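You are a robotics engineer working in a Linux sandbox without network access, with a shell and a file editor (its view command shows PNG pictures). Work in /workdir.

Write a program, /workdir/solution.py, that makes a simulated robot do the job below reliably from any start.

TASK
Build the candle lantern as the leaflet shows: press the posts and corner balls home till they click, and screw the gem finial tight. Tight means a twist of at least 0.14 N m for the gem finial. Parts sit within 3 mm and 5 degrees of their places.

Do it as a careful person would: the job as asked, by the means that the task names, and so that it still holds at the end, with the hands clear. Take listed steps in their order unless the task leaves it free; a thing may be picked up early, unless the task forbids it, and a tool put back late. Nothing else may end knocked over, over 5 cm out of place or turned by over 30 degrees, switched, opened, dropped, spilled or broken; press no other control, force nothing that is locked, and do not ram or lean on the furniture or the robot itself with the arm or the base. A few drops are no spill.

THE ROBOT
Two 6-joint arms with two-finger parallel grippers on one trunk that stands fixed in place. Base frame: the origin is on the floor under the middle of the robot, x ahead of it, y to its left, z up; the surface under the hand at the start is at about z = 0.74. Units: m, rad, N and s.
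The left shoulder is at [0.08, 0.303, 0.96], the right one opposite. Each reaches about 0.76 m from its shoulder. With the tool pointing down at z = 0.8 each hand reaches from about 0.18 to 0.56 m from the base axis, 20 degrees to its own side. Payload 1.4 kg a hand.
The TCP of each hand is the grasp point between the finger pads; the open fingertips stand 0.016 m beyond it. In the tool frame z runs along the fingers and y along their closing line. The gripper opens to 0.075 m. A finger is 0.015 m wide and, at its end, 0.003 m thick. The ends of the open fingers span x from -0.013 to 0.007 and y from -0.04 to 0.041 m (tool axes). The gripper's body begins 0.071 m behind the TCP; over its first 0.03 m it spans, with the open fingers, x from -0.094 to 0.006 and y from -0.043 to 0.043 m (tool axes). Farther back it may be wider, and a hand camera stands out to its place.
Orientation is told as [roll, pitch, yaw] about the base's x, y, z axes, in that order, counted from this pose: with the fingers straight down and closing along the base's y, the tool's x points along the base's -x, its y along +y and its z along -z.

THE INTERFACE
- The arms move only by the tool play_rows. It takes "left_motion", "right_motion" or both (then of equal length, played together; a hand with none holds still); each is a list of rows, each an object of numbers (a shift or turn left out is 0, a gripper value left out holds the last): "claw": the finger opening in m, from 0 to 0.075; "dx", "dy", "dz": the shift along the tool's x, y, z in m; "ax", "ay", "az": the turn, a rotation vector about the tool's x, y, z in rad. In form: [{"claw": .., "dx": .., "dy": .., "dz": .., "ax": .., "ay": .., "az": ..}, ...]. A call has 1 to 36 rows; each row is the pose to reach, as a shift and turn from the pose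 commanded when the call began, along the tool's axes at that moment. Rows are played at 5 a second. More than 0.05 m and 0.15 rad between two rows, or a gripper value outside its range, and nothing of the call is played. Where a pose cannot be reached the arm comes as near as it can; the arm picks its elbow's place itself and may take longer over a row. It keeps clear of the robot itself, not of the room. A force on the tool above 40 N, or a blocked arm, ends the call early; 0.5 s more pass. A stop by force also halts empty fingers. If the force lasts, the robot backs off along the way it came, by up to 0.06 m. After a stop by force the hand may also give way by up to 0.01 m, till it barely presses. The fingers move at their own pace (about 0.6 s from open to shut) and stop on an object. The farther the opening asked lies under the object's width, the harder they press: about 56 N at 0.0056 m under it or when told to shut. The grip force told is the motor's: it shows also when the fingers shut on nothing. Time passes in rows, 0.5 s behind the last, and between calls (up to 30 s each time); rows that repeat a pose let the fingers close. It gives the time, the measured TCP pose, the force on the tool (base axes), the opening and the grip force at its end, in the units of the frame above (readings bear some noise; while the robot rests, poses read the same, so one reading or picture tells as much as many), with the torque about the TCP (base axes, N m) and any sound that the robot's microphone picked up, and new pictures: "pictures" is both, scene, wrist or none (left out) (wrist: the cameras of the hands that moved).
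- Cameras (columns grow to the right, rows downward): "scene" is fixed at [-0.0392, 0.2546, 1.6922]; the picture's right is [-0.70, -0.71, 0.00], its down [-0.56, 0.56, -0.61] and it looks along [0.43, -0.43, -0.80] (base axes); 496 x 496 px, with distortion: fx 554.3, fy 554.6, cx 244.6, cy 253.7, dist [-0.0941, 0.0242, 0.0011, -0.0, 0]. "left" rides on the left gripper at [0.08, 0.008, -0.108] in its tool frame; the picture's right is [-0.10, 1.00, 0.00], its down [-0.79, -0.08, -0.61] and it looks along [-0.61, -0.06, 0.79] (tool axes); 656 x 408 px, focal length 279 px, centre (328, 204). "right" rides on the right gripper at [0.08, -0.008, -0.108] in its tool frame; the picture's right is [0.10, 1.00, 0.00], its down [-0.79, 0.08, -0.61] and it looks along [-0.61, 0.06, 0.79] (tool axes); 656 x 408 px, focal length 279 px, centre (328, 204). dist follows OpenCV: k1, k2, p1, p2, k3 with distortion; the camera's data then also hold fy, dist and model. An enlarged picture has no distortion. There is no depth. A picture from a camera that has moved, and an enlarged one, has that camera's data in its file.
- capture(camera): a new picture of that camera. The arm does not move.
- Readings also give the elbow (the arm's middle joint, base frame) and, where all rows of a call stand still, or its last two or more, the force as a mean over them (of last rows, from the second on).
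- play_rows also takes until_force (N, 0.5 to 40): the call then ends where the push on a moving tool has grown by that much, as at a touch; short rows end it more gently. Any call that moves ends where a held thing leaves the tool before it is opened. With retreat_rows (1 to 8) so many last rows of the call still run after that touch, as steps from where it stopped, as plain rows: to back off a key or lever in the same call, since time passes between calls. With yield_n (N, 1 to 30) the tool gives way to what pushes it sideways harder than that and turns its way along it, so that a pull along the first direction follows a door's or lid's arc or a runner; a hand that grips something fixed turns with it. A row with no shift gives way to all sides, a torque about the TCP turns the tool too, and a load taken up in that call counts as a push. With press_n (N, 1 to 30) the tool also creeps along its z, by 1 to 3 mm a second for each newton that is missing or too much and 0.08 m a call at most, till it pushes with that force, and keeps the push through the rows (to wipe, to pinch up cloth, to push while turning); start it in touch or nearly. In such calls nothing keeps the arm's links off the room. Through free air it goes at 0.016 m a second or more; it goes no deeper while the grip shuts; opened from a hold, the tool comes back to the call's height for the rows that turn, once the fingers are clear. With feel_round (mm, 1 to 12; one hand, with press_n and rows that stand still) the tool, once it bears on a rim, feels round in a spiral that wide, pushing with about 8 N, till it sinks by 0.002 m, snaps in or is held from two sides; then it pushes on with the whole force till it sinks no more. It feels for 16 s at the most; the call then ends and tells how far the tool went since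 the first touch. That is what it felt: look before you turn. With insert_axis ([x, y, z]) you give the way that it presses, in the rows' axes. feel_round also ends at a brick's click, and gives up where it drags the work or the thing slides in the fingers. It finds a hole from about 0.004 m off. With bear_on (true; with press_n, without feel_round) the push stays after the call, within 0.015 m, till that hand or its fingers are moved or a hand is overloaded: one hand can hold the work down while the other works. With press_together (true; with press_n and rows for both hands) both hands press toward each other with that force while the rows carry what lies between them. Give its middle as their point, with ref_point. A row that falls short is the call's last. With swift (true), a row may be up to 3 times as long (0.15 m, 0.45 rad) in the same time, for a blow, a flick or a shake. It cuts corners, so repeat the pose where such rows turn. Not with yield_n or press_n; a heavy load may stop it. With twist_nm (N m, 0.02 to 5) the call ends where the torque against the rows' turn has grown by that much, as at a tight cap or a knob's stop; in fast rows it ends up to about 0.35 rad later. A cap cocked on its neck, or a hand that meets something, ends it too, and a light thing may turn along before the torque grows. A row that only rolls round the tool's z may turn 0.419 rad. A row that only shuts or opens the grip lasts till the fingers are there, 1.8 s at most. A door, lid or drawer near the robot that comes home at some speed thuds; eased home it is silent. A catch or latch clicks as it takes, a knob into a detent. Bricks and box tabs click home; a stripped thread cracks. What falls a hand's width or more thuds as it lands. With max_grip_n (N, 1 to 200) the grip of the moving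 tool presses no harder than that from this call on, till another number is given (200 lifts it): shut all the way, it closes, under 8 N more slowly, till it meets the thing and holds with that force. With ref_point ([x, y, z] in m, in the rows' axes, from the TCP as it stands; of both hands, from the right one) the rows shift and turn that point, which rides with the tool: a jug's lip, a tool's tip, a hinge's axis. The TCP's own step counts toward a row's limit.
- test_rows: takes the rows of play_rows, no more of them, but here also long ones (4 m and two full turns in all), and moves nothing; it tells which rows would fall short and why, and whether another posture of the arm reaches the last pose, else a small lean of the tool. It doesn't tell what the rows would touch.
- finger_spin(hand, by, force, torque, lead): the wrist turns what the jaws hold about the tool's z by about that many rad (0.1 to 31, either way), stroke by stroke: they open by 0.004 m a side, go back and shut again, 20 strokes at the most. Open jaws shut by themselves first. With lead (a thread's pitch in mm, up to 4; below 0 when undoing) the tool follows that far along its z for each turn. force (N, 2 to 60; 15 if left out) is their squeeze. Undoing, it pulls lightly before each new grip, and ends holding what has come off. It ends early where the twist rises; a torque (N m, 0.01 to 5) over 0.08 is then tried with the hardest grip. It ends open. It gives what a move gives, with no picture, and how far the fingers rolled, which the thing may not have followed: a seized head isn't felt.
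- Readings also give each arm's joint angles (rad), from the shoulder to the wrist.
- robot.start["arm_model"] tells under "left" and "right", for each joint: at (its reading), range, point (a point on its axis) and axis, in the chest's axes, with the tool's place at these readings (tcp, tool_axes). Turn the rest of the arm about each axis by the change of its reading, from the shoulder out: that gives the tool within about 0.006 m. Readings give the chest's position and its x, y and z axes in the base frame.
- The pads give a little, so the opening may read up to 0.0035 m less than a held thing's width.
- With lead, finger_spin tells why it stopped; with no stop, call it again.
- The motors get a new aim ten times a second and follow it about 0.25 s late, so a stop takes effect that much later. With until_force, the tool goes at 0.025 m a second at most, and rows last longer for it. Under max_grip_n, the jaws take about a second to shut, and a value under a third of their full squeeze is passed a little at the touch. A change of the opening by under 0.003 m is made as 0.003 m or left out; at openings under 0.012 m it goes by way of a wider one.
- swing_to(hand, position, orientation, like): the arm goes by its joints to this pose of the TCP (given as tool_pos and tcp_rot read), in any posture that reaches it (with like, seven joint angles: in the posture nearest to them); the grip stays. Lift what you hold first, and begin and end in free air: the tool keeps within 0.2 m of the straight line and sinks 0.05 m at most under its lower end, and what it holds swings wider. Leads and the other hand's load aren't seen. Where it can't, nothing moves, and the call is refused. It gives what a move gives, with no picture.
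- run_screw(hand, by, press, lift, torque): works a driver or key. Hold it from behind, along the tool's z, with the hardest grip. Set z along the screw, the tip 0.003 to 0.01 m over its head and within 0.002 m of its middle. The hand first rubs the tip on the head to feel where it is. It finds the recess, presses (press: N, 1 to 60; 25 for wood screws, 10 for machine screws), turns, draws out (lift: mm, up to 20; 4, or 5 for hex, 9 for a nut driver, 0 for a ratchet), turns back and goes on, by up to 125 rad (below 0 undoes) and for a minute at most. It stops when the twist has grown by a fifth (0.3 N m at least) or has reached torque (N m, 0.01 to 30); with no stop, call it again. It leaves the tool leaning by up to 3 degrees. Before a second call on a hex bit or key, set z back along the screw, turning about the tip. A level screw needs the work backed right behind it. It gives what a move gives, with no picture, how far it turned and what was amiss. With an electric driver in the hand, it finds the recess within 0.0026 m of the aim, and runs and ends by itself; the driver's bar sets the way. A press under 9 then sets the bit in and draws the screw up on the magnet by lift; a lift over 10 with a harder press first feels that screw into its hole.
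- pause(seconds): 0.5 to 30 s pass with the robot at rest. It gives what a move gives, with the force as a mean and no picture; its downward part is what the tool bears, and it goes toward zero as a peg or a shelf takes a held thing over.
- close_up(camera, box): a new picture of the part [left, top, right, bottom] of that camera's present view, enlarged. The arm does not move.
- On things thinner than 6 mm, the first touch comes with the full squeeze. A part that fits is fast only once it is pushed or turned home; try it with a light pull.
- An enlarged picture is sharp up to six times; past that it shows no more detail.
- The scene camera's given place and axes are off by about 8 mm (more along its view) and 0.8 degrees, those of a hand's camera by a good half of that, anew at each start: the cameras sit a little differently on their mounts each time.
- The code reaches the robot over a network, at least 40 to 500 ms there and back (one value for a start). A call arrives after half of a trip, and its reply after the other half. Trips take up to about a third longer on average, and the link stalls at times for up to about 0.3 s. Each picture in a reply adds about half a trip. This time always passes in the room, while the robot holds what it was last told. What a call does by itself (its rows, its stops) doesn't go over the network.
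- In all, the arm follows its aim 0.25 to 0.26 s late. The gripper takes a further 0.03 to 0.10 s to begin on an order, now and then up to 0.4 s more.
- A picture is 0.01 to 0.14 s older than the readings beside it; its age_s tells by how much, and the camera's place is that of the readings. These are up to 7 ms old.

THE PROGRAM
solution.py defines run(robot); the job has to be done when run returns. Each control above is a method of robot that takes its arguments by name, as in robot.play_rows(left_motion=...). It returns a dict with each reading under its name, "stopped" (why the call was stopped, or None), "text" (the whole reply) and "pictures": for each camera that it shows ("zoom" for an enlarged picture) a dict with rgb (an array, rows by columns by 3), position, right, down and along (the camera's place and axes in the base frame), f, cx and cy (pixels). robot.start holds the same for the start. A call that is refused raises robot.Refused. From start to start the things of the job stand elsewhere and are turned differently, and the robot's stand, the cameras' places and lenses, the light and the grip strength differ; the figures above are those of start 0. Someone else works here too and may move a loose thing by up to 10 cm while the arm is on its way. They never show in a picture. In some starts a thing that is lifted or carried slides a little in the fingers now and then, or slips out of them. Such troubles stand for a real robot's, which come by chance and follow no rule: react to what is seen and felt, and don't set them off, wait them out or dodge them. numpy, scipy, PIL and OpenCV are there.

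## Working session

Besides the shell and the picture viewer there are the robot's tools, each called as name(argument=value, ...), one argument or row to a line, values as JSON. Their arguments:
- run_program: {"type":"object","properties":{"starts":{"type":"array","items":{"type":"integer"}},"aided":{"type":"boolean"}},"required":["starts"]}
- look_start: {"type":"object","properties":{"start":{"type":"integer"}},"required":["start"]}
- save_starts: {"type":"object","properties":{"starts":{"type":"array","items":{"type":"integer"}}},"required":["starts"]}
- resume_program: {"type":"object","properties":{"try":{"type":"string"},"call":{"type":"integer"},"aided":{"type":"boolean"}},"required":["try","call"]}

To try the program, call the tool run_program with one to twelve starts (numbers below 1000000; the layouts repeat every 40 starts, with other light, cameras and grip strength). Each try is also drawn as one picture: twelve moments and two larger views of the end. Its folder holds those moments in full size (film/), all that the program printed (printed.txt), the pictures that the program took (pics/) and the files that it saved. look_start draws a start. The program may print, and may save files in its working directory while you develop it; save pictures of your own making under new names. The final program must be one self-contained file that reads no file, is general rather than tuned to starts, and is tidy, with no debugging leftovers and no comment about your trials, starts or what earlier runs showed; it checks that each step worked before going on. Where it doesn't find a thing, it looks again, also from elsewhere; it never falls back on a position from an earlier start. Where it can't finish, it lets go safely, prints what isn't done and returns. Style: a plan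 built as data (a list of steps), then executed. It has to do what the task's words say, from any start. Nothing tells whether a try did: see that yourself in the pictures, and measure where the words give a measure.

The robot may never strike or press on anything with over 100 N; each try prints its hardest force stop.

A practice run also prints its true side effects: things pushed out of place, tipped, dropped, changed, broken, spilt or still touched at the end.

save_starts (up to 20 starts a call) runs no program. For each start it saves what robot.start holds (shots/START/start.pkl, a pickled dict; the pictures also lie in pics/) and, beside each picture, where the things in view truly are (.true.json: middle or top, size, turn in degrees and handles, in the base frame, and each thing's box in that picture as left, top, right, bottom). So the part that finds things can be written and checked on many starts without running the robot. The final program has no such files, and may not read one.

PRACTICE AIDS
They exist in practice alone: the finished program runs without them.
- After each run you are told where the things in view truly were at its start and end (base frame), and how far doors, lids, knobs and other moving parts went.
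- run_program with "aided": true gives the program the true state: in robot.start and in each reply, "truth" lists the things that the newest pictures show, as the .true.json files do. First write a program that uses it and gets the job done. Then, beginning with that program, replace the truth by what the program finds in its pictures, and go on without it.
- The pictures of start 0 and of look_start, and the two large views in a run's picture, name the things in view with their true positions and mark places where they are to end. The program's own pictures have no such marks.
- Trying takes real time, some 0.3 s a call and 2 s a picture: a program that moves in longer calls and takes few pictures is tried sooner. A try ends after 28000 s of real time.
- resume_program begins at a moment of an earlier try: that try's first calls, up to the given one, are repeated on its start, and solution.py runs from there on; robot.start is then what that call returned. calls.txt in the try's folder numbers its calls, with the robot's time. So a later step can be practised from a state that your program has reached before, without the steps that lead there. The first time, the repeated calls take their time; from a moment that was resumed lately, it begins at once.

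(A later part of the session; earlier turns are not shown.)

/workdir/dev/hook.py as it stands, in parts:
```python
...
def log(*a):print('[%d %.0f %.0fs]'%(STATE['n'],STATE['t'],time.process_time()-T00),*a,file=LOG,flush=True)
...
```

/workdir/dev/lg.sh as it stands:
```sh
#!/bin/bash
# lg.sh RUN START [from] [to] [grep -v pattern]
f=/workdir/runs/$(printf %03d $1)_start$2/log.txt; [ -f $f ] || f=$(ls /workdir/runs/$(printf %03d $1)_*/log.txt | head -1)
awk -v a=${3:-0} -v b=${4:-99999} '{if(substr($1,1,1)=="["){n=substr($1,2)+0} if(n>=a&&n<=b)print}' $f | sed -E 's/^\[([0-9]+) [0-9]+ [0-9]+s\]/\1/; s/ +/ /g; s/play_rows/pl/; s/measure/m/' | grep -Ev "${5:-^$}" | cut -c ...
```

```bash
cd /workdir && W=170 dev/lg.sh 30 18 232 246; echo; W=150 dev/lg.sh 30 18 4 100 | grep -E "rack|pl |TROUBLE|mirror|pane" | head -50; echo;  W=170 dev/lg.sh 30 15 706 718
```

```text
232 pl r 4 [ 0.13 1.52 0.06 -0.03 -0.04 0.25] F[4. 2. 1.] T[-0.06 0.04 0.02] w5.0 
233 pl r 4 [ 0.55 -0.56 0.01 0.2 -0.09 -0.15] F[1. 0. 0.] T[-0.03 0.01 0.01] w5.0 
234 pl r 4 [ 0.49 -0.52 -0.02 -0.03 -0.08 -0.27] F[2. 1. 1.] T[-0.04 0.03 0.01] w5.0 
235 pl r 2 [ 0.88 -0.74 7.07 -0.03 0.25 0.14] F[-2. -3. 1.] T[0.08 0.02 0.05] w5.0 
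236 pl r 13 [-1.86 0.88 0.92 -0.11 -0.4 -0.25] F[-4. -2. -1.] T[-0.02 -0.1 0. ] w7.1 {'heard': 'snap'}
236 POKED 26 [-0.79 -1.14 -7.07] True
237 pl r 6 [ 1.92 1.37 -27.18 -0.36 -0.14 -0.01] F[-6. -4. -5.] T[-0.02 -0.09 0.03] w6.9 
238 pl r 2 [0. 0. 0. 0. 0. 0.] F[-1. 0. -3.] T[0.01 0.05 0.02] w14.1 
238 CHECKPOINT far right post
239 FETCH post 1 right cost 1.4 tilt 24 [-0. -5.08 84.49] slant 0
240 pl r 10 [-169.04 -87.13 -3.06 12.56 -23.24 45.17] F[ 2. -0. 1.] T[-0.08 -0.03 0.02] w31.1 
240 TROUBLE far right post : the right arm did not arrive (None)
241 pl r 24 [ 538.86 96.5 -347.15 28.29 12.36 138.47] F[-1. 3. -2.] T[-0.08 -0.01 -0.01] w31.1 
242 FETCH post 1 left cost 1.5 tilt 24 [-5.08 0. 84.49] slant 0
243 pl l 16 [ 263.29 -347.81 99.32 11.39 -22.17 51.43] F[-0. -0. 2.] T[0.03 0.09 0.03] w31.3 
244 m l rack True sup 0.76 seen 0.37 surp 0 moved [ 0. 0.6 -0.1 -0. -0. 0. ] z1.7
245 m l post 1 True sup 0.83 seen 0.75 surp 1 moved [ 0.4 0.3 -0.4 0. -0.5 0.1] z2.9
246 m l left True sup 0.78 seen 1.00 surp 0 moved [ 0.1 -0. -0.1 0. -0. -0. ] z2.6

6 pl r 12 [ 87.62 -312.2 -22.53 1.83 -1.69 51.57] F[-0. 1. 0.] T[-0.03 0.05 -0.01] w14.5 
7 pl l 23 [ -20.31 -470.62 -29.74 -29.09 2.9 149.17] F[ 0. -3. 2.] T[0. 0.1 0.08] w13.7 
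10 examine rack sup 0.14 seen 0.26 col 0.64 [0.15 0.02 0.79] tilt 2/0
10 examine rack sup 0.19 seen 0.44 col 0.58 [ 0.44 -0.28 0.79] tilt 9/0
12 pl l 31 [ 218.36 -545.79 30.33 33.21 14.77 -198.44] F[2. 2. 1.] T[ 0.03 0.01 -0.01] w13.7 
13 pl r 11 [209.99 210.47 22.24 1.88 10.89 -50.34] F[ 2. -0. 1.] T[ 0. -0.01 0.03] w14.5 
17 examine rack sup 0.52 seen 0.67 col 0.59 [0.45 0.19 0.78] tilt 4/0
17 examine rack sup 0.08 seen 0.33 col 0.81 [ 0.44 -0.25 0.83] tilt 5/0
17 examine rack sup 0.20 seen 0.02 col 0.81 [ 0.63 -0.28 0.78] tilt 4/0
17 examine rack sup 0.20 seen 0.11 col 0.67 [ 0.56 -0.14 0.81] tilt 5/0
19 pl r 11 [ 36.53 -293.48 -31.47 -2. -10.77 50.34] F[-2. 5. -3.] T[-0.04 -0.03 0.01] w14.5 
20 pl l 12 [ 169.33 -280.63 17.74 3.41 -5.6 7.83] F[1. 1. 1.] T[ 0.02 0.11 -0.05] w13.7 
23 examine rack sup 0.52 seen 0.62 col 0.86 [0.44 0.19 0.8 ] tilt 2/0
35 pl l 12 [-120.18 303.43 -15.91 -2.65 7.73 -8.27] F[-2. -5. -3.] T[ 0.05 -0.03 0. ] w13.7 
36 pl r 12 [121.6 307.6 6.54 -4.15 -3.99 -42.78] F[-3. -1. -1.] T[0.03 0.04 0.06] w14.5 
37 m r rack None sup 0.57 seen 0.29 surp -1 moved [ 0. 0. 0. -0. 0. -0.] z1.0
47 pl r 8 [ 96.59 -168.2 9.77 0.49 13.77 -9.13] F[ 2. -0. 0.] T[-0.01 -0.01 -0.05] w14.5 
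48 m r rack None sup 0.58 seen 0.28 surp -1 moved [ 0. 0. 0. 0. 0. -0.] z1.0
52 pl r 10 [ 57.03 -135.46 -23.59 -3.05 -5.03 53.42] F[-4. 7. -4.] T[-0.05 0. 0.06] w14.5 
53 pl l 14 [ 94.27 -225.09 22.41 2.54 -1.69 84.11] F[3. 1. 1.] T[ 0.04 -0.03 0.06] w13.7 
54 m l rack True sup 0.53 seen 0.68 surp 2 moved [-1.3 1.8 0.6 0.3 -0.1 -0.3] z1.0
56 pl l 14 [212.76 117.85 -35.17 -2.75 1.97 -83.86] F[2. 2. 1.] T[-0.02 0. -0.01] w13.7 
57 pl r 6 [-100.58 105.38 19.4 -2.31 -8.23 -28.46] F[ 1. -1. 0.] T[-0.08 0.03 -0.06] w14.5 
58 m r rack None sup 0.00 seen 0.00 surp -1 moved [ 0. -0. 0. 0. -0. -0.] z1.0
60 pl r 7 [133.68 -33.43 -37.17 1.16 7.27 29.38] F[ 5. -4. 1.] T[0. 0.05 0.02] w14.5 
61 pl l 12 [ 95.35 -315.74 25.39 2.13 -6.56 26.81] F[-2. 1. -1.] T[-0.04 0.03 -0.07] w13.7 
62 m l rack True sup 0.65 seen 0.57 surp 3 moved [ 1.7 -2.1 0.2 -0.1 -0.1 0. ] z1.0
64 pl l 12 [ 46.83 329.99 -30.62 -2.15 6.61 -23.12] F[-0. -1. -2.] T[ 0.03 -0.02 -0.03] w13.7 
65 pl r 31 [ 431.4 364.43 38.25 41.43 -5.98 -202.54] F[-0. -3. -2.] T[ 0.05 0.01 -0.01] w14.5 
66 m r rack True sup 0.58 seen 0.49 surp 14 moved [ 6.3 13.9 8.2 0.9 -0.2 0.3] z1.0
68 pl r 32 [245.43 358.68 97.01 -48.99 8.55 205.69] F[-0. 1. -3.] T[ 0.01 -0.06 0.05] w14.5 
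69 m r rack None sup 0.00 seen 0.00 surp -1 moved [0. 0. 0. 0. 0. 0.] z1.0
71 pl r 27 [ 163.03 135.38 -1.7 32.9 2.16 -172.84] F[2. 2. 0.] T[ 0.02 -0.01 -0.03] w14.5 
72 m r rack True sup 0.63 seen 0.50 surp 1 moved [-0.7 0.3 0.7 0. 0. 0.1] z1.0
74 pl r 26 [226.38 284.86 69.32 -26.54 -4.57 167.54] F[-2. 4. -3.] T[-0.06 0.03 0. ] w14.5 
75 pl l 17 [-28.81 -55.41 21.29 -7.02 5.7 107.4 ] F[1. 1. 1.] T[-0.01 -0.03 0. ] w13.7 
76 m l rack None sup 0.83 seen 0.01 surp -1 moved [ 0. 0. -0. 0. 0. 0.] z1.0
78 pl l 17 [ 44.27 -46.53 -17.06 6.83 -5.57 -107.03] F[-1. -3. -2.] T[ 0. 0.02 -0.04] w13.7 
79 pl r 14 [-78.01 133.48 22.02 -11.13 13.49 82.3 ] F[ 1. -1. 1.] T[-0.03 0.07 0.02] w14.5 
80 m r rack None sup 0.00 seen 0.00 surp -1 moved [ 0. 0. 0. 0. -0. -0.] z1.0
82 pl r 14 [-113.1 -97.71 -49.81 11.87 -12.48 -81.45] F[ 3. -6. 3.] T[ 0.04 -0.03 0.02] w14.5 
83 pl l 13 [ 21.17 -334.08 24.8 4.83 -6.16 73.96] F[-4. 0. -2.] T[0. 0. 0.02] w13.7 
84 m l rack True sup 0.62 seen 0.70 surp 1 moved [-0.5 0.2 -0.1 -0.1 -0. 0.1] z1.0
86 pl l 12 [ 167.61 -286.04 -36.24 -0.8 8.36 -40.04] F[ 1. -1. 2.] T[-0.03 0. -0.04] w13.7 
87 m l rack None sup 0.63 seen 0.24 surp -1 moved [ 0. 0. 0. 0. 0. -0.] z1.0
89 pl l 16 [-145.97 397.71 -22.66 -0.67 -2.94 -35.06] F[ 0. -2. -1.] T[0.04 0.02 0.07] w13.7 
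90 pl r 7 [-108.2 133.08 9.26 0.05 -10.6 2. ] F[-2. 0. 1.] T[0.05 0.04 0.06] w14.5 
91 m r rack None sup 0.00 seen 0.00 surp -1 moved [ 0. 0. 0. 0. -0. -0.] z1.0
91 TROUBLE plinth within reach : cannot find the mirror, pane 1, pane 2, pane 3
93 pl r 17 [449.29 202.01 -68.81 -6.83 -0.51 -51.31] F[3. 3. 2.] T[-0.03 0.01 0.02] w14.5 

706 pl l 2 [0. 0. 0. 0. 0. 0.] F[0. 0. 0.] T[-0.03 0.09 0. ] w2.2 
707 pl l 6 [-19.79 -0.33 -29.06 0. -0.12 0.17] F[-1. -0. -0.] T[ 0.01 -0.03 -0.03] w2.2 
708 m l pane 3 True sup 0.66 seen 0.56 surp 0 moved [ 0. -0.4 -0.1 -0.3 0. -0.2] z1.5
709 m l pane 3 True sup 0.67 seen 0.55 surp 0 moved [-0. -0.2 -0. -0.1 -0. 0. ] z1.5
709 PLACE costs [ 1.48 1000001.18]
711 pl l 13 [-273.01 -129.89 57.37 6.49 5.63 11.49] F[-4. 5. -2.] T[-0.04 0.03 0.02] w2.2 
711 LOOKOUTS 586 [5.47 6.11 6.27 6.45]
713 pl l 1 [-0. 0. 0. -0. 0. 0.] F[-2. 2. -2.] T[-0.03 0.01 -0.02] w2.2 
713 TROUBLE front lattice pane : the right arm finds no free way
714 m l pane 3 True sup 0.65 seen 0.56 surp 0 moved [-0.2 -0.4 -0.1 -0.1 0.1 0.1] z1.5
714 PLACE costs [ 1.49 1000001.17]
716 pl l 3 [ 2.68 0.13 7.4 0.58 0.33 -0.19] F[ 1. -1. 0.] T[ 0.04 0.04 -0.01] w2.2 
716 LOOKOUTS 587 [6.11 8.04 8.17 8.2 ]
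717 test_rows right hand would fall short: row 5, 6, 7, 8 (row 5: the arm would meet the other arm; short by 0.035 m and 0.209 rad; another posture of the arm reaches the
```

```bash
cd /workdir && W=150 dev/lg.sh 30 12 312 345 | head -60; echo; W=150 dev/lg.sh 30 12 418 445
```

```text
313 pl r 25 [ 194.33 -30.98 -193.11 60.32 1.45 138.52] F[3. 1. 1.] T[-0.01 0.06 0.03] w1.9 
313 LOOKOUTS 641 [4.34 5.99 6.57 6.82]
315 pl l 29 [ 310.23 -657.22 101.46 81.91 -33.62 94.15] F[-1. 1. 3.] T[0.09 0.14 0.05] w13.8 
317 m r mirror True sup 0.80 seen 0.55 surp 0 moved [-0. -0.1 -0.2 -0. 0. -0. ] z1.6
318 m r plinth True sup 0.76 seen 0.19 surp 6 moved [ 2.5 0.1 -0.8 0.1 -0.1 -0.4] z2.9
319 m r post 1 True sup 0.85 seen 0.28 surp 1 moved [-0.2 0.1 0. -0. -0. 0.2] z4.5
320 m r post 2 True sup 0.84 seen 0.41 surp 1 moved [-0.1 -0.2 -0.4 -0.1 0.1 0.1] z3.8
321 m l plinth None sup 0.00 seen 0.00 surp -1 moved [ 0. 0. 0. -0. -0. 0.] z2.5
322 m l post 1 False sup 0.23 seen 0.44 surp -1 moved [-0. -0. 0. 0. 0. -0.] z2.4
323 m l post 2 True sup 0.91 seen 0.52 surp 12 moved [-49.7 -5.8 4.5 1.7 4.5 -0.1] z2.8
324 m l mirror True sup 0.59 seen 0.82 surp 30 moved [-34.6 -10.3 2.7 1.4 4.2 -0.1] z2.0
324 ALIGN [ 4.93 1.34 23.9 0.99 5.94 0.5 ] doubt 5.32
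325 pl r 1 [ 0.07 0.06 -0.02 0.04 0.01 0.03] F[2. 1. 0.] T[0.02 0.04 0. ] w1.9 
325 TROUBLE mirror pane at the back : no camera shows the seat for the mirror
326 m r mirror True sup 0.68 seen 0.57 surp 18 moved [ 7.2 1. -3.7 0.1 -4.9 0.5] z1.6
326 PLACE costs [1.65 3.76]
327 pl l 33 [ 97. -101.88 -706.37 -82.1 37.73 -92.76] F[-0. -1. -1.] T[ 0.01 -0.05 0.04] w13.8 
329 pl r 31 [ -21.23 -4.54 11.07 -73.85 0.97 -164.19] F[6. 2. 2.] T[-0.02 0.11 -0.03] w1.9 
329 LOOKOUTS 620 [6.05 6.44 6.75 7.2 ]
331 pl l 27 [ 326.47 -644.89 -11.62 91.69 -41.45 116.42] F[ 2. -1. 0.] T[0.01 0.07 0.03] w13.8 
333 m r mirror True sup 0.75 seen 0.56 surp 0 moved [-0.5 1. -0.3 0. 0. -0. ] z1.6
334 m r plinth True sup 0.67 seen 0.23 surp 11 moved [ 9.4 -6.1 -1.2 -0.2 -0.1 -0.9] z2.8
335 m r post 1 True sup 0.87 seen 0.39 surp 1 moved [ 0.1 -0. -0.3 -0. 0.2 -0.1] z3.6
336 m r post 2 None sup 0.00 seen 0.00 surp -1 moved [-0. -0. -0. 0. 0. 0.] z4.5
337 m l plinth None sup 0.00 seen 0.00 surp -1 moved [ 0. 0. 0. -0. -0. -0.] z2.8
338 m l post 1 True sup 0.86 seen 0.26 surp 16 moved [-10.8 1.1 3.8 0.3 1.7 0.6] z4.5
339 m l post 2 True sup 0.86 seen 0.31 surp 1 moved [ 0.1 -0.9 0.7 -0.5 -0.2 0. ] z4.5
340 m l mirror True sup 0.75 seen 0.89 surp 3 moved [-1.9 2.2 0.4 0.8 0.5 0.1] z2.0
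340 ALIGN [-7.3 10.51 21.93 0.88 -0.53 0.29] doubt 0.51
341 pl r 5 [17.68 -2.92 10.73 -0.99 0.51 0.76] F[4. 1. 2.] T[ 0. 0.07 -0.05] w1.9 
342 pl r 4 [ 0.36 -1.35 -0.27 0.23 0.23 -0.06] F[ 1. -0. 1.] T[ 0.01 0.04 -0.02] w1.9 
343 pl r 4 [-0.04 -0.24 -0.03 0.27 0.22 0.03] F[ 2. 0. -0.] T[0.03 0. 0.02] w1.9 
344 pl r 5 [-2.61 -0.1 -3.26 0.09 -0.12 -0.37] F[-4. -1. -2.] T[-0.02 -0.02 0.03] w1.9 
345 m r mirror True sup 0.83 seen 0.55 surp 0 moved [-0.1 0.1 -0.1 0. 0. -0.1] z1.6

419 pl l 23 [ 477.39 -345.27 63.53 58.06 -32.51 126.36] F[ 0. -2. 0.] T[0.04 0.03 0.06] w13.8 
421 m r pane 1 True sup 0.62 seen 0.54 surp 0 moved [ 0.2 0. -0. -0. -0. -0.1] z1.6
422 m r plinth None sup 0.00 seen 0.00 surp -1 moved [-0. 0. 0. -0. 0. 0.] z1.8
423 m r post 1 True sup 0.83 seen 0.34 surp 1 moved [ 1.7 -0.2 0.9 0.1 -0.2 -0. ] z3.7
424 m r post 3 None sup 0.00 seen 0.00 surp -1 moved [ 0. 0. 0. 0. -0. -0.] z4.5
425 m l plinth False sup 0.30 seen 0.52 surp -1 moved [-0. 0. 0. -0. 0. 0.] z2.9
426 m l post 1 False sup 0.31 seen 0.71 surp -1 moved [-0. 0. 0. 0. -0. -0.] z3.2
427 m l post 3 True sup 0.62 seen 0.62 surp 9 moved [-14.6 -16.4 12.3 -0.9 0.3 8.3] z2.8
428 m l pane 1 True sup 0.65 seen 0.79 surp 18 moved [-13.8 -16.5 -0.4 1.1 1.5 -1.8] z2.8
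429 pl r 2 [-10.98 0.1 -16.7 -0.02 0.08 -0.02] F[-0. 1. -3.] T[ 0.02 -0.05 0.03] w1.9 
430 pl r 1 [ 0. 0. -0. -0. 0. 0.] F[ 0. -0. -1.] T[ 0.04 -0.03 0.02] w1.9 
430 TROUBLE left lattice pane : the plinth is not where it should be
432 pl r 15 [ 212.75 -299.42 -189.6 24.22 28.24 74.23] F[ 0. 3. -1.] T[-0.01 -0.01 -0.04] w1.9 
433 pl l 17 [ -7.23 73.98 -92.5 -50.54 30.5 -84.55] F[-2. 2. -1.] T[-0.06 -0.01 -0.04] w13.8 
434 m l rack True sup 0.57 seen 0.61 surp 14 moved [-10.2 -0.6 -6.6 0.2 1.8 0.2] z1.0
434 m l tray True sup 0.62 seen 0.47 surp 15 moved [-16.5 4.2 -6.7 0.7 0.4 1.8] z1.0
435 m l plinth True sup 0.60 seen 0.54 surp 15 moved [-14.4 -5.6 3.3 -0.9 1.1 -5.5] z2.7
435 FRONT 283.53037378800406 219.50198151214616
436 m r pane 1 True sup 0.63 seen 0.54 surp 8 moved [ 1.2 -3. -1.7 0.3 -0.7 1.8] z1.6
436 PLACE costs [ 3.56 1000000.93]
437 pl l 19 [-82.51 506.02 0.84 -5.5 16.44 -38.48] F[1. 2. 1.] T[0. 0.04 0.04] w13.8 
439 pl r 15 [237.84 336.58 51.31 -23.59 -27.39 -75.26] F[-2. -0. 2.] T[-0.01 0.08 -0.03] w1.9 
439 LOOKOUTS 589 [3.3 3.31 3.39 3.43]
441 pl l 20 [ 358.69 -409.64 53.58 17.48 -8.9 55.7 ] F[ 2. -1. 1.] T[0.03 0.08 0.03] w13.8 
443 m r pane 1 True sup 0.56 seen 0.55 surp 1 moved [-0.2 -0.4 0.4 -0.2 0.2 0.1] z1.6
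444 m r plinth None sup 0.00 seen 0.00 surp -1 moved [-0. -0. 0. -0. -0. 0.] z1.7
445 m r post 1 True sup 0.79 seen 0.22 surp 9 moved [20.3 -0.9 1.9 0.5 -0.4 -0.6] z4.1
```

```bash
cd /workdir && cat dev/ov.py; python dev/ov.py 30:18 2 1 23 54 62 66; python - <<'E'
import glob,re,numpy as np
for d in sorted(glob.glob('/workdir/runs/0[23][09]_start*')):
    L=open(d+'/log.txt').read().split('\n');out=[]
    for l in L:
        m=re.match(r'\[(\d+) .*measure (\w) (.*?) True sup (\S+) seen (\S+) surp (\S+) moved \[(.*?)\]',l)
        if m and int(m[1])>90:
            v=np.array(m[7].split(),float)
            if np.linalg.norm(v[:3])>12:out.append('%s%s:%s %.0f s%s'%(m[1],m[2],m[3].replace(' ',''),np.linalg.norm(v[:3]),m[6]))
    print(d[-11:],'; '.join(out))
E
```

```text
import sys,glob,cv2,numpy as np
# ov.py RUN cols scale prefixes...
run=glob.glob('/workdir/runs/%03d_*%s'%(int(sys.argv[1].split(':')[0]),'start'+sys.argv[1].split(':')[1] if ':' in sys.argv[1] else ''))[0];cols=int(sys.argv[2]);z=float(sys.argv[3]);ims=[]
for a in sys.argv[4:]:
    n,_,name=a.partition('_')
    fs=sorted(glob.glob(f'{run}/o/{int(n):04d}_{name}*.jpg')) if n.isdigit() else sorted(glob.glob(f'{run}/{a}'))
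    ims+=[cv2.resize(cv2.imread(f),None,fx=z,fy=z,interpolation=cv2.INTER_AREA) for f in fs]
h=max(i.shape[0] for i in ims);w=max(i.shape[1] for i in ims);ims=[cv2.copyMakeBorder(i,0,h-i.shape[0],0,w-i.shape[1],0) for i in ims]
while len(ims)%cols:ims.append(ims[0]*0)
cv2.imwrite('/workdir/tmp/a.png',np.vstack([np.hstack(ims[i:i+cols]) for i in range(0,len(ims),cols)]))
/020_start3 935r:finial 14 s11
029_start11 227l:plinth 14 s13; 636l:pane2 12 s10; 662l:pane2 18 s10; 819l:frame 13 s20; 824r:frame 12 s21
029_start12 225l:plinth 40 s4; 581r:pane2 13 s11; 599r:plinth 13 s20; 600r:pane2 19 s15; 622r:plinth 14 s18
029_start13 405r:post1 21 s12; 791l:post4 14 s14; 815r:frame 28 s22
029_start14 686r:pane2 15 s6
029_start15 124l:tray 17 s9; 148r:tray 13 s17
029_start16 
029_start17 
029_start18 
/029_start5 
/029_start8 
/030_start0 
030_start11 
030_start12 187l:rack 61 s10; 323l:post2 50 s12; 324l:mirror 36 s30; 427l:post3 25 s9; 428l:pane1 22 s18; 434l:rack 12 s14; 434l:tray 18 s15; 435l:plinth 16 s15; 445r:post1 20 s9; 447l:plinth 15 s14; 628l:rack 18 s11; 1045r:tray 20 s12
030_start13 
030_start15 
030_start17 
030_start18 97r:plinth 16 s22
030_start19 
/030_start5 
/030_start7 284l:plinth 21 s11; 539l:pane2 14 s13; 556r:post4 12 s8; 691r:rack 14 s7
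```

View /workdir/tmp/a.png

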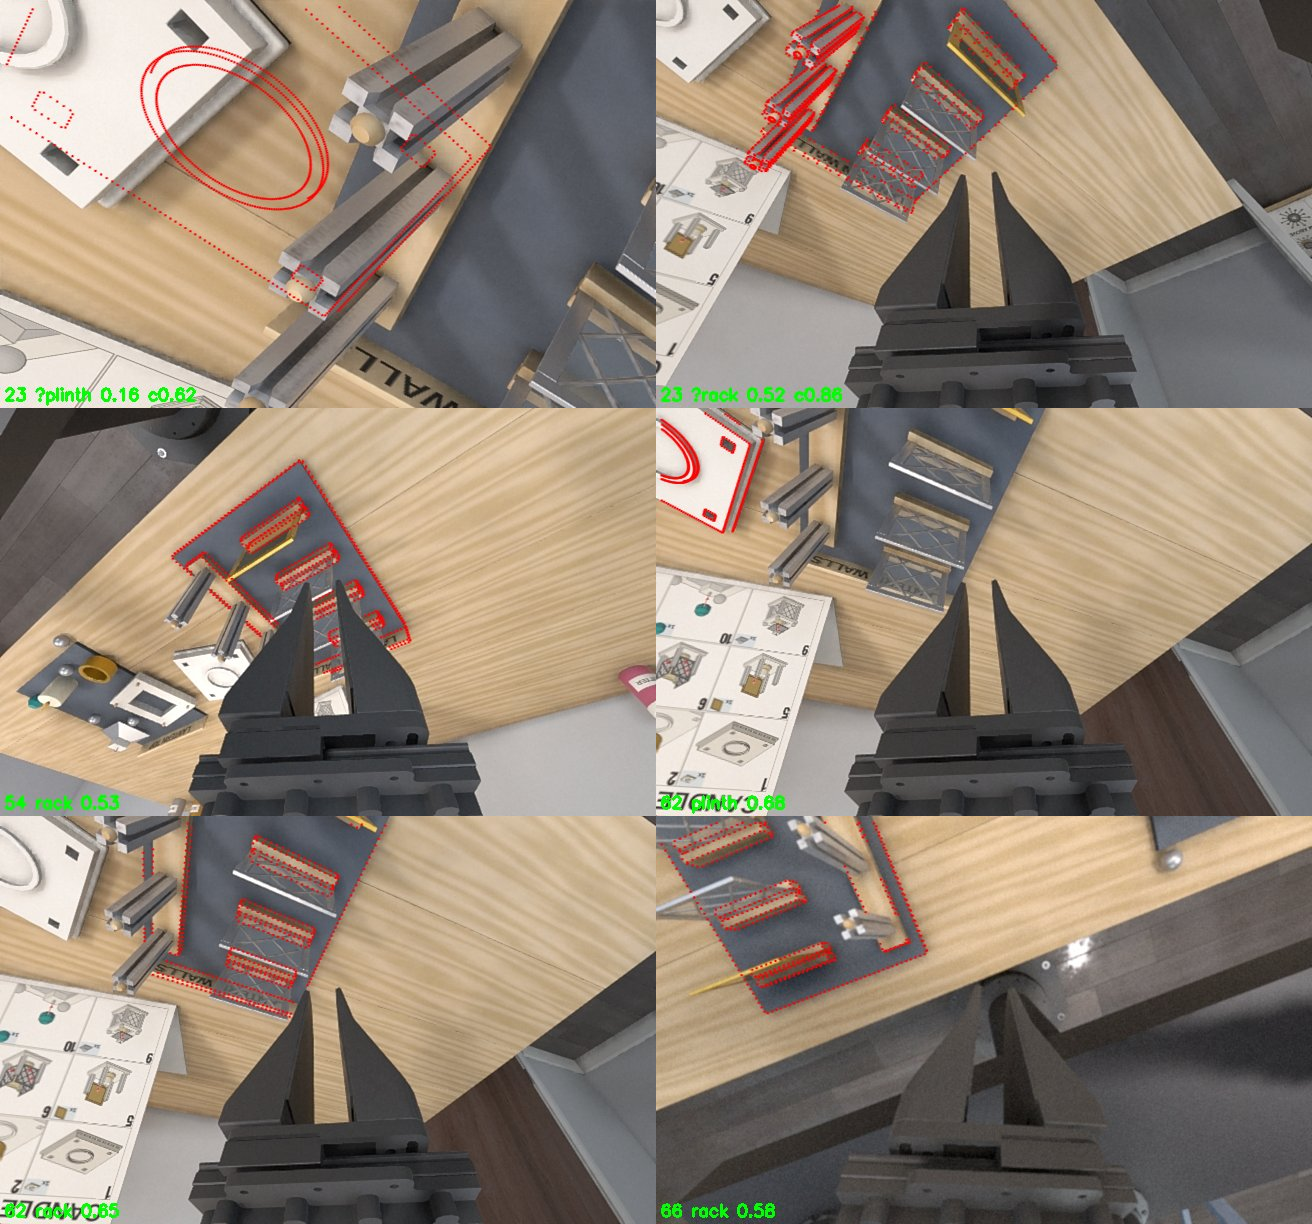

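```bash
cd /workdir && W=130 dev/lg.sh 30 12 1 195 | grep -E " m l|pl l|examine (rack|plinth)|TROUBLE" | head -30; sed -n 128,194p src/c_parts.py; grep -n "def share" -A14 src/d_vision.py; python dev/ov.py 30:12 2 1 187 323 324 425
```

```text
3 pl l 2 [0. 0. 0. 0. 0. 0.] F[-0. -0. -0.] T[ 0. -0.02 -0.02] w13.8 
4 m l left True sup 0.83 seen 1.00 surp 8 moved [ 7.6 0.2 -5.8 0.6 0.2 0.2] z2.6
6 pl l 9 [ 76.59 167.8 -46.28 -1.08 -1.2 -51.29] F[-1. -3. -1.] T[ 0. -0.04 -0.01] w13.8 
9 examine plinth sup 0.61 seen 0.74 col 0.90 [ 0.49 -0.16 0.74] tilt 3/0
9 examine rack sup 0.53 seen 0.57 col 0.83 [0.5 0.08 0.81] tilt 0/0
186 pl l 23 [ 270.37 -572.22 81.31 22.34 -32.78 51.45] F[-7. 6. -2.] T[-0.03 -0.01 0.07] w30.8 
187 m l rack True sup 0.43 seen 0.16 surp 10 moved [ 20.9 49.6 -27.9 3.6 1.1 2.8] z1.0
188 m l post 3 False sup 0.26 seen 0.78 surp -1 moved [ 0. 0. 0. -0. -0. -0.] z2.7
189 m l left True sup 0.82 seen 1.00 surp 1 moved [ 0.5 -0.2 -0.2 0.1 -0. -0. ] z2.7
190 pl l 5 [ 6.32 39.5 34.94 -4.55 1.22 0.1 ] F[ 1. -1. 0.] T[0.03 0.04 0.07] w30.8 
190 TROUBLE near left post : the post 3 is not where it should be
192 pl l 23 [ 194.21 541.05 -285.46 -19.2 36.1 -52.25] F[3. 3. 1.] T[0.03 0.03 0.03] w30.8 
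# Colours as ranges of warmth, (red - blue) / (red + blue), and of brightness relative to the table.
TEAL, GOLD, SLATE = (-1, -0.25, 0.15, 9), (0.36, 1, 0.2, 9), (-0.3, 0.04, 0.2, 0.95)
PALE, GREY, TOP = (-0.12, 0.16, 0.66, 9), (-0.15, 0.15, 0.3, 9), (0.03, 1, 0.65, 9)


class Kind:
    """spins: how many turns about z look the same (0: round). rests: the tilt, height and roll of each way that it
    can lie. It is gripped along its y, where it is width thick, at one of the pinches (x, y, z, cost), with the
    fingertips reaching depth beyond. entry: how far above its seat it comes clear. drop: how far above its place it
    may be let go. echoes: the shifts at which it looks partly like itself. slants: how far the fingers may be askew
    to its faces when they take it."""

    def __init__(self, shape, spins, tint, rests=((0, 0),), width=0, pinches=(), depth=0, entry=0, leans=(0,),
                 twists=(0,), core=None, drop=0, echoes=(), slants=(0,)):
        self.shape, self.spins, self.tint, self.width, self.entry = shape, spins, tint, width * MM, entry * MM
        self.drop, self.stands, self.slants = drop * MM, rests[0][0] == 0, slants
        self.echoes = [pose(side * shift * MM) for shift in echoes for side in (1, -1)]
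        self.deep = entry > 50                              # it slides a long way down between guides
        self.narrowest = max(self.width - 3.5 * MM, MM)     # the least that the soft pads read when they hold it
        self.rests = [pose(UP * height * MM, turn(Y * tilt * DEG) @ turn(UP * sum(roll) * DEG))
                      for tilt, height, *roll in rests]
        self.corners = np.vstack(shape.corners)
        self.middle = (self.corners.min(0) + self.corners.max(0)) / 2
        self.radius = np.linalg.norm(self.corners - self.middle, axis=1).max()
        inside = np.random.default_rng(0).uniform(self.corners.min(0), self.corners.max(0), (2000, 3))
        self.core = inside[shape.distance(inside) < -MM][:30] if core is None else np.array(core) * MM
        self.turns = np.array([yawed(a) for a in np.linspace(0, 2 * math.pi, spins or 24, endpoint=False)])
        self.pad = np.array([-2, 0, FINGER[0, 0] - depth]) * MM
        self.top = max((pinch[2] * MM for pinch in pinches), default=0) + self.pad[2]
        ways = list(itertools.product(pinches, twists, np.arange(-180, 180, 12), leans))
        self.grasps = np.array([tool_pose(np.array(pinch[:3]) * MM, *np.radians(angles)) @ pose(-self.pad)
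                                for pinch, *angles in ways])
        self.awkward = np.array([pinch[3] + (lean / 22) ** 2 for pinch, _, _, lean in ways])

    def slanted(self, grasps, slant):
        return grasps @ pose(self.pad, turn(X * slant * DEG)) @ pose(-self.pad)

    def yaws(self, rest, step):
        """The turns about the vertical that are worth telling apart when it lies in this way."""
        upright = abs(rest[2, 2]) > 0.99
        span = {0: 0, 1: 40 * DEG}.get(self.spins, 2 * math.pi / max(self.spins, 1)) if upright else 2 * math.pi
        count = max(1, math.ceil(span / step))
        return (np.arange(count) - count // 2) * span / count


PANE_BORDER = [(x, 0, z) for x in range(-40, 41, 10) for z in (54, 74, 94) if abs(x) == 40 or z == 94]
PANE_PINCHES = [(0, 0, 86, 1), (-14, 0, 76, 0), (14, 0, 76, 0), (-26, 0, 86, 2), (26, 0, 86, 2)]
PLINTH = Kind(plinth_shape(), 4, PALE, ((0, 0),), 63.8, [(0, 0, 23, 0)], 2, 8, twists=range(0, 360, 15))
PLINTH.turns = PLINTH.turns[:1]     # it keeps its heading when it is moved
CUP = Kind(cup_shape(), 0, GOLD, ((0, 0), (180, 24), (90, 26)), 52, [(0, 0, 18, 0)], 9, 5)
CANDLE = Kind(candle_shape(), 0, PALE, ((0, 0), (90, 19)), 38, [(0, 0, 33, 0), (0, 0, 14, 0.5)], 9, 21)
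POST = Kind(post_shape(), 4, GREY, ((90, 9),), 18, [(0, 0, 78, 0), (0, 0, 89, 1), (0, 0, 45, 3)], 8, 10)
MIRROR, PANE = (Kind(pane_shape(), 2, tint, ((90, 1.5, 90),), 3, PANE_PINCHES, 10, 98, core=PANE_BORDER,
                     slants=range(-20, 21, 5)) for tint in (GOLD, GREY))
FRAME = Kind(frame_shape(), 4, PALE, ((0, 0),), 27, [(0, y, z, z / 2 - 4) for y in (50.5, -50.5) for z in (8, 10)], 5, 7,
             echoes=(27 * X, 27 * Y))
BALL = Kind(ball_shape(), 0, GREY, ((0, 9),), 23, [(0, 0, 0, 0)], 4.5, 8, (0, -14, 14, -28, 28), drop=2)
ROOF = Kind(roof_shape(), 4, (-0.12, 0.16, 0.45, 9), ((0, 6),), 30, [(0, 0, 31, 0)], 6, 7)
FINIAL = Kind(finial_shape(), 8, TEAL, ((0, 0), (180, 24), (90, 13), (124.2, 19.8), (47.4, 6.2)), 27.5, [(0, 0, 11, 0)], 6, 3)

POST_HOLES = [pose((x * MM, 0, 20 * MM)) for x in RACK_PLACES]
PANE_SLOTS = [pose((x * MM, 120 * MM, MAT), QUARTERS[1]) for x in RACK_PLACES]
TRAY = Kind(tray_shape(), 1, SLATE)
RACK = Kind(rack_shape(), 1, SLATE, core=list(itertools.product(range(-130, 131, 30), (-24, 30, 55, 178), (8,))))
FULL_RACK = Kind(functools.reduce(lambda shape, hole: shape.add(POST.shape, hole), POST_HOLES, rack_shape()), 1, SLATE,
                 core=RACK.core / MM, echoes=[68 * X])
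FLAT = (PLINTH, TRAY, RACK, FULL_RACK)
52:    def share(self, tint, pixels):
53-        """The share of the pixels (last axis but one) that have this tint."""
54-        if tint not in self.maps:
55-            red, _, blue = np.moveaxis(self.soft, 2, 0)
56-            warmth, light = (red - blue) / (red + blue + 10), self.soft.mean(2) / self.level
57-            self.maps[tint] = (warmth > tint[0]) & (warmth < tint[1]) & (light > tint[2]) & (light < tint[3])
58-        u, v = np.moveaxis(np.rint(pixels).astype(np.int32), -1, 0)
59-        inside = (u >= 0) & (v >= 0) & (u < self.width) & (v < self.height)
60-        return (self.maps[tint].take(v * self.width + u, mode="clip") & inside).sum(-1) / np.maximum(inside.sum(-1), 1)
61-
62-    def edge_maps(self, slack):
63-        """Per direction, how well an edge within about slack pixels stands out from its surroundings."""
64-        if 0 not in self.maps:
65-            xx, yy, xy = ((a * b).mean(2) for a, b in ((self.slopes[0],) * 2, (self.slopes[1],) * 2, self.slopes))
66-            root = np.sqrt((xx - yy) ** 2 + 4 * xy ** 2)
```

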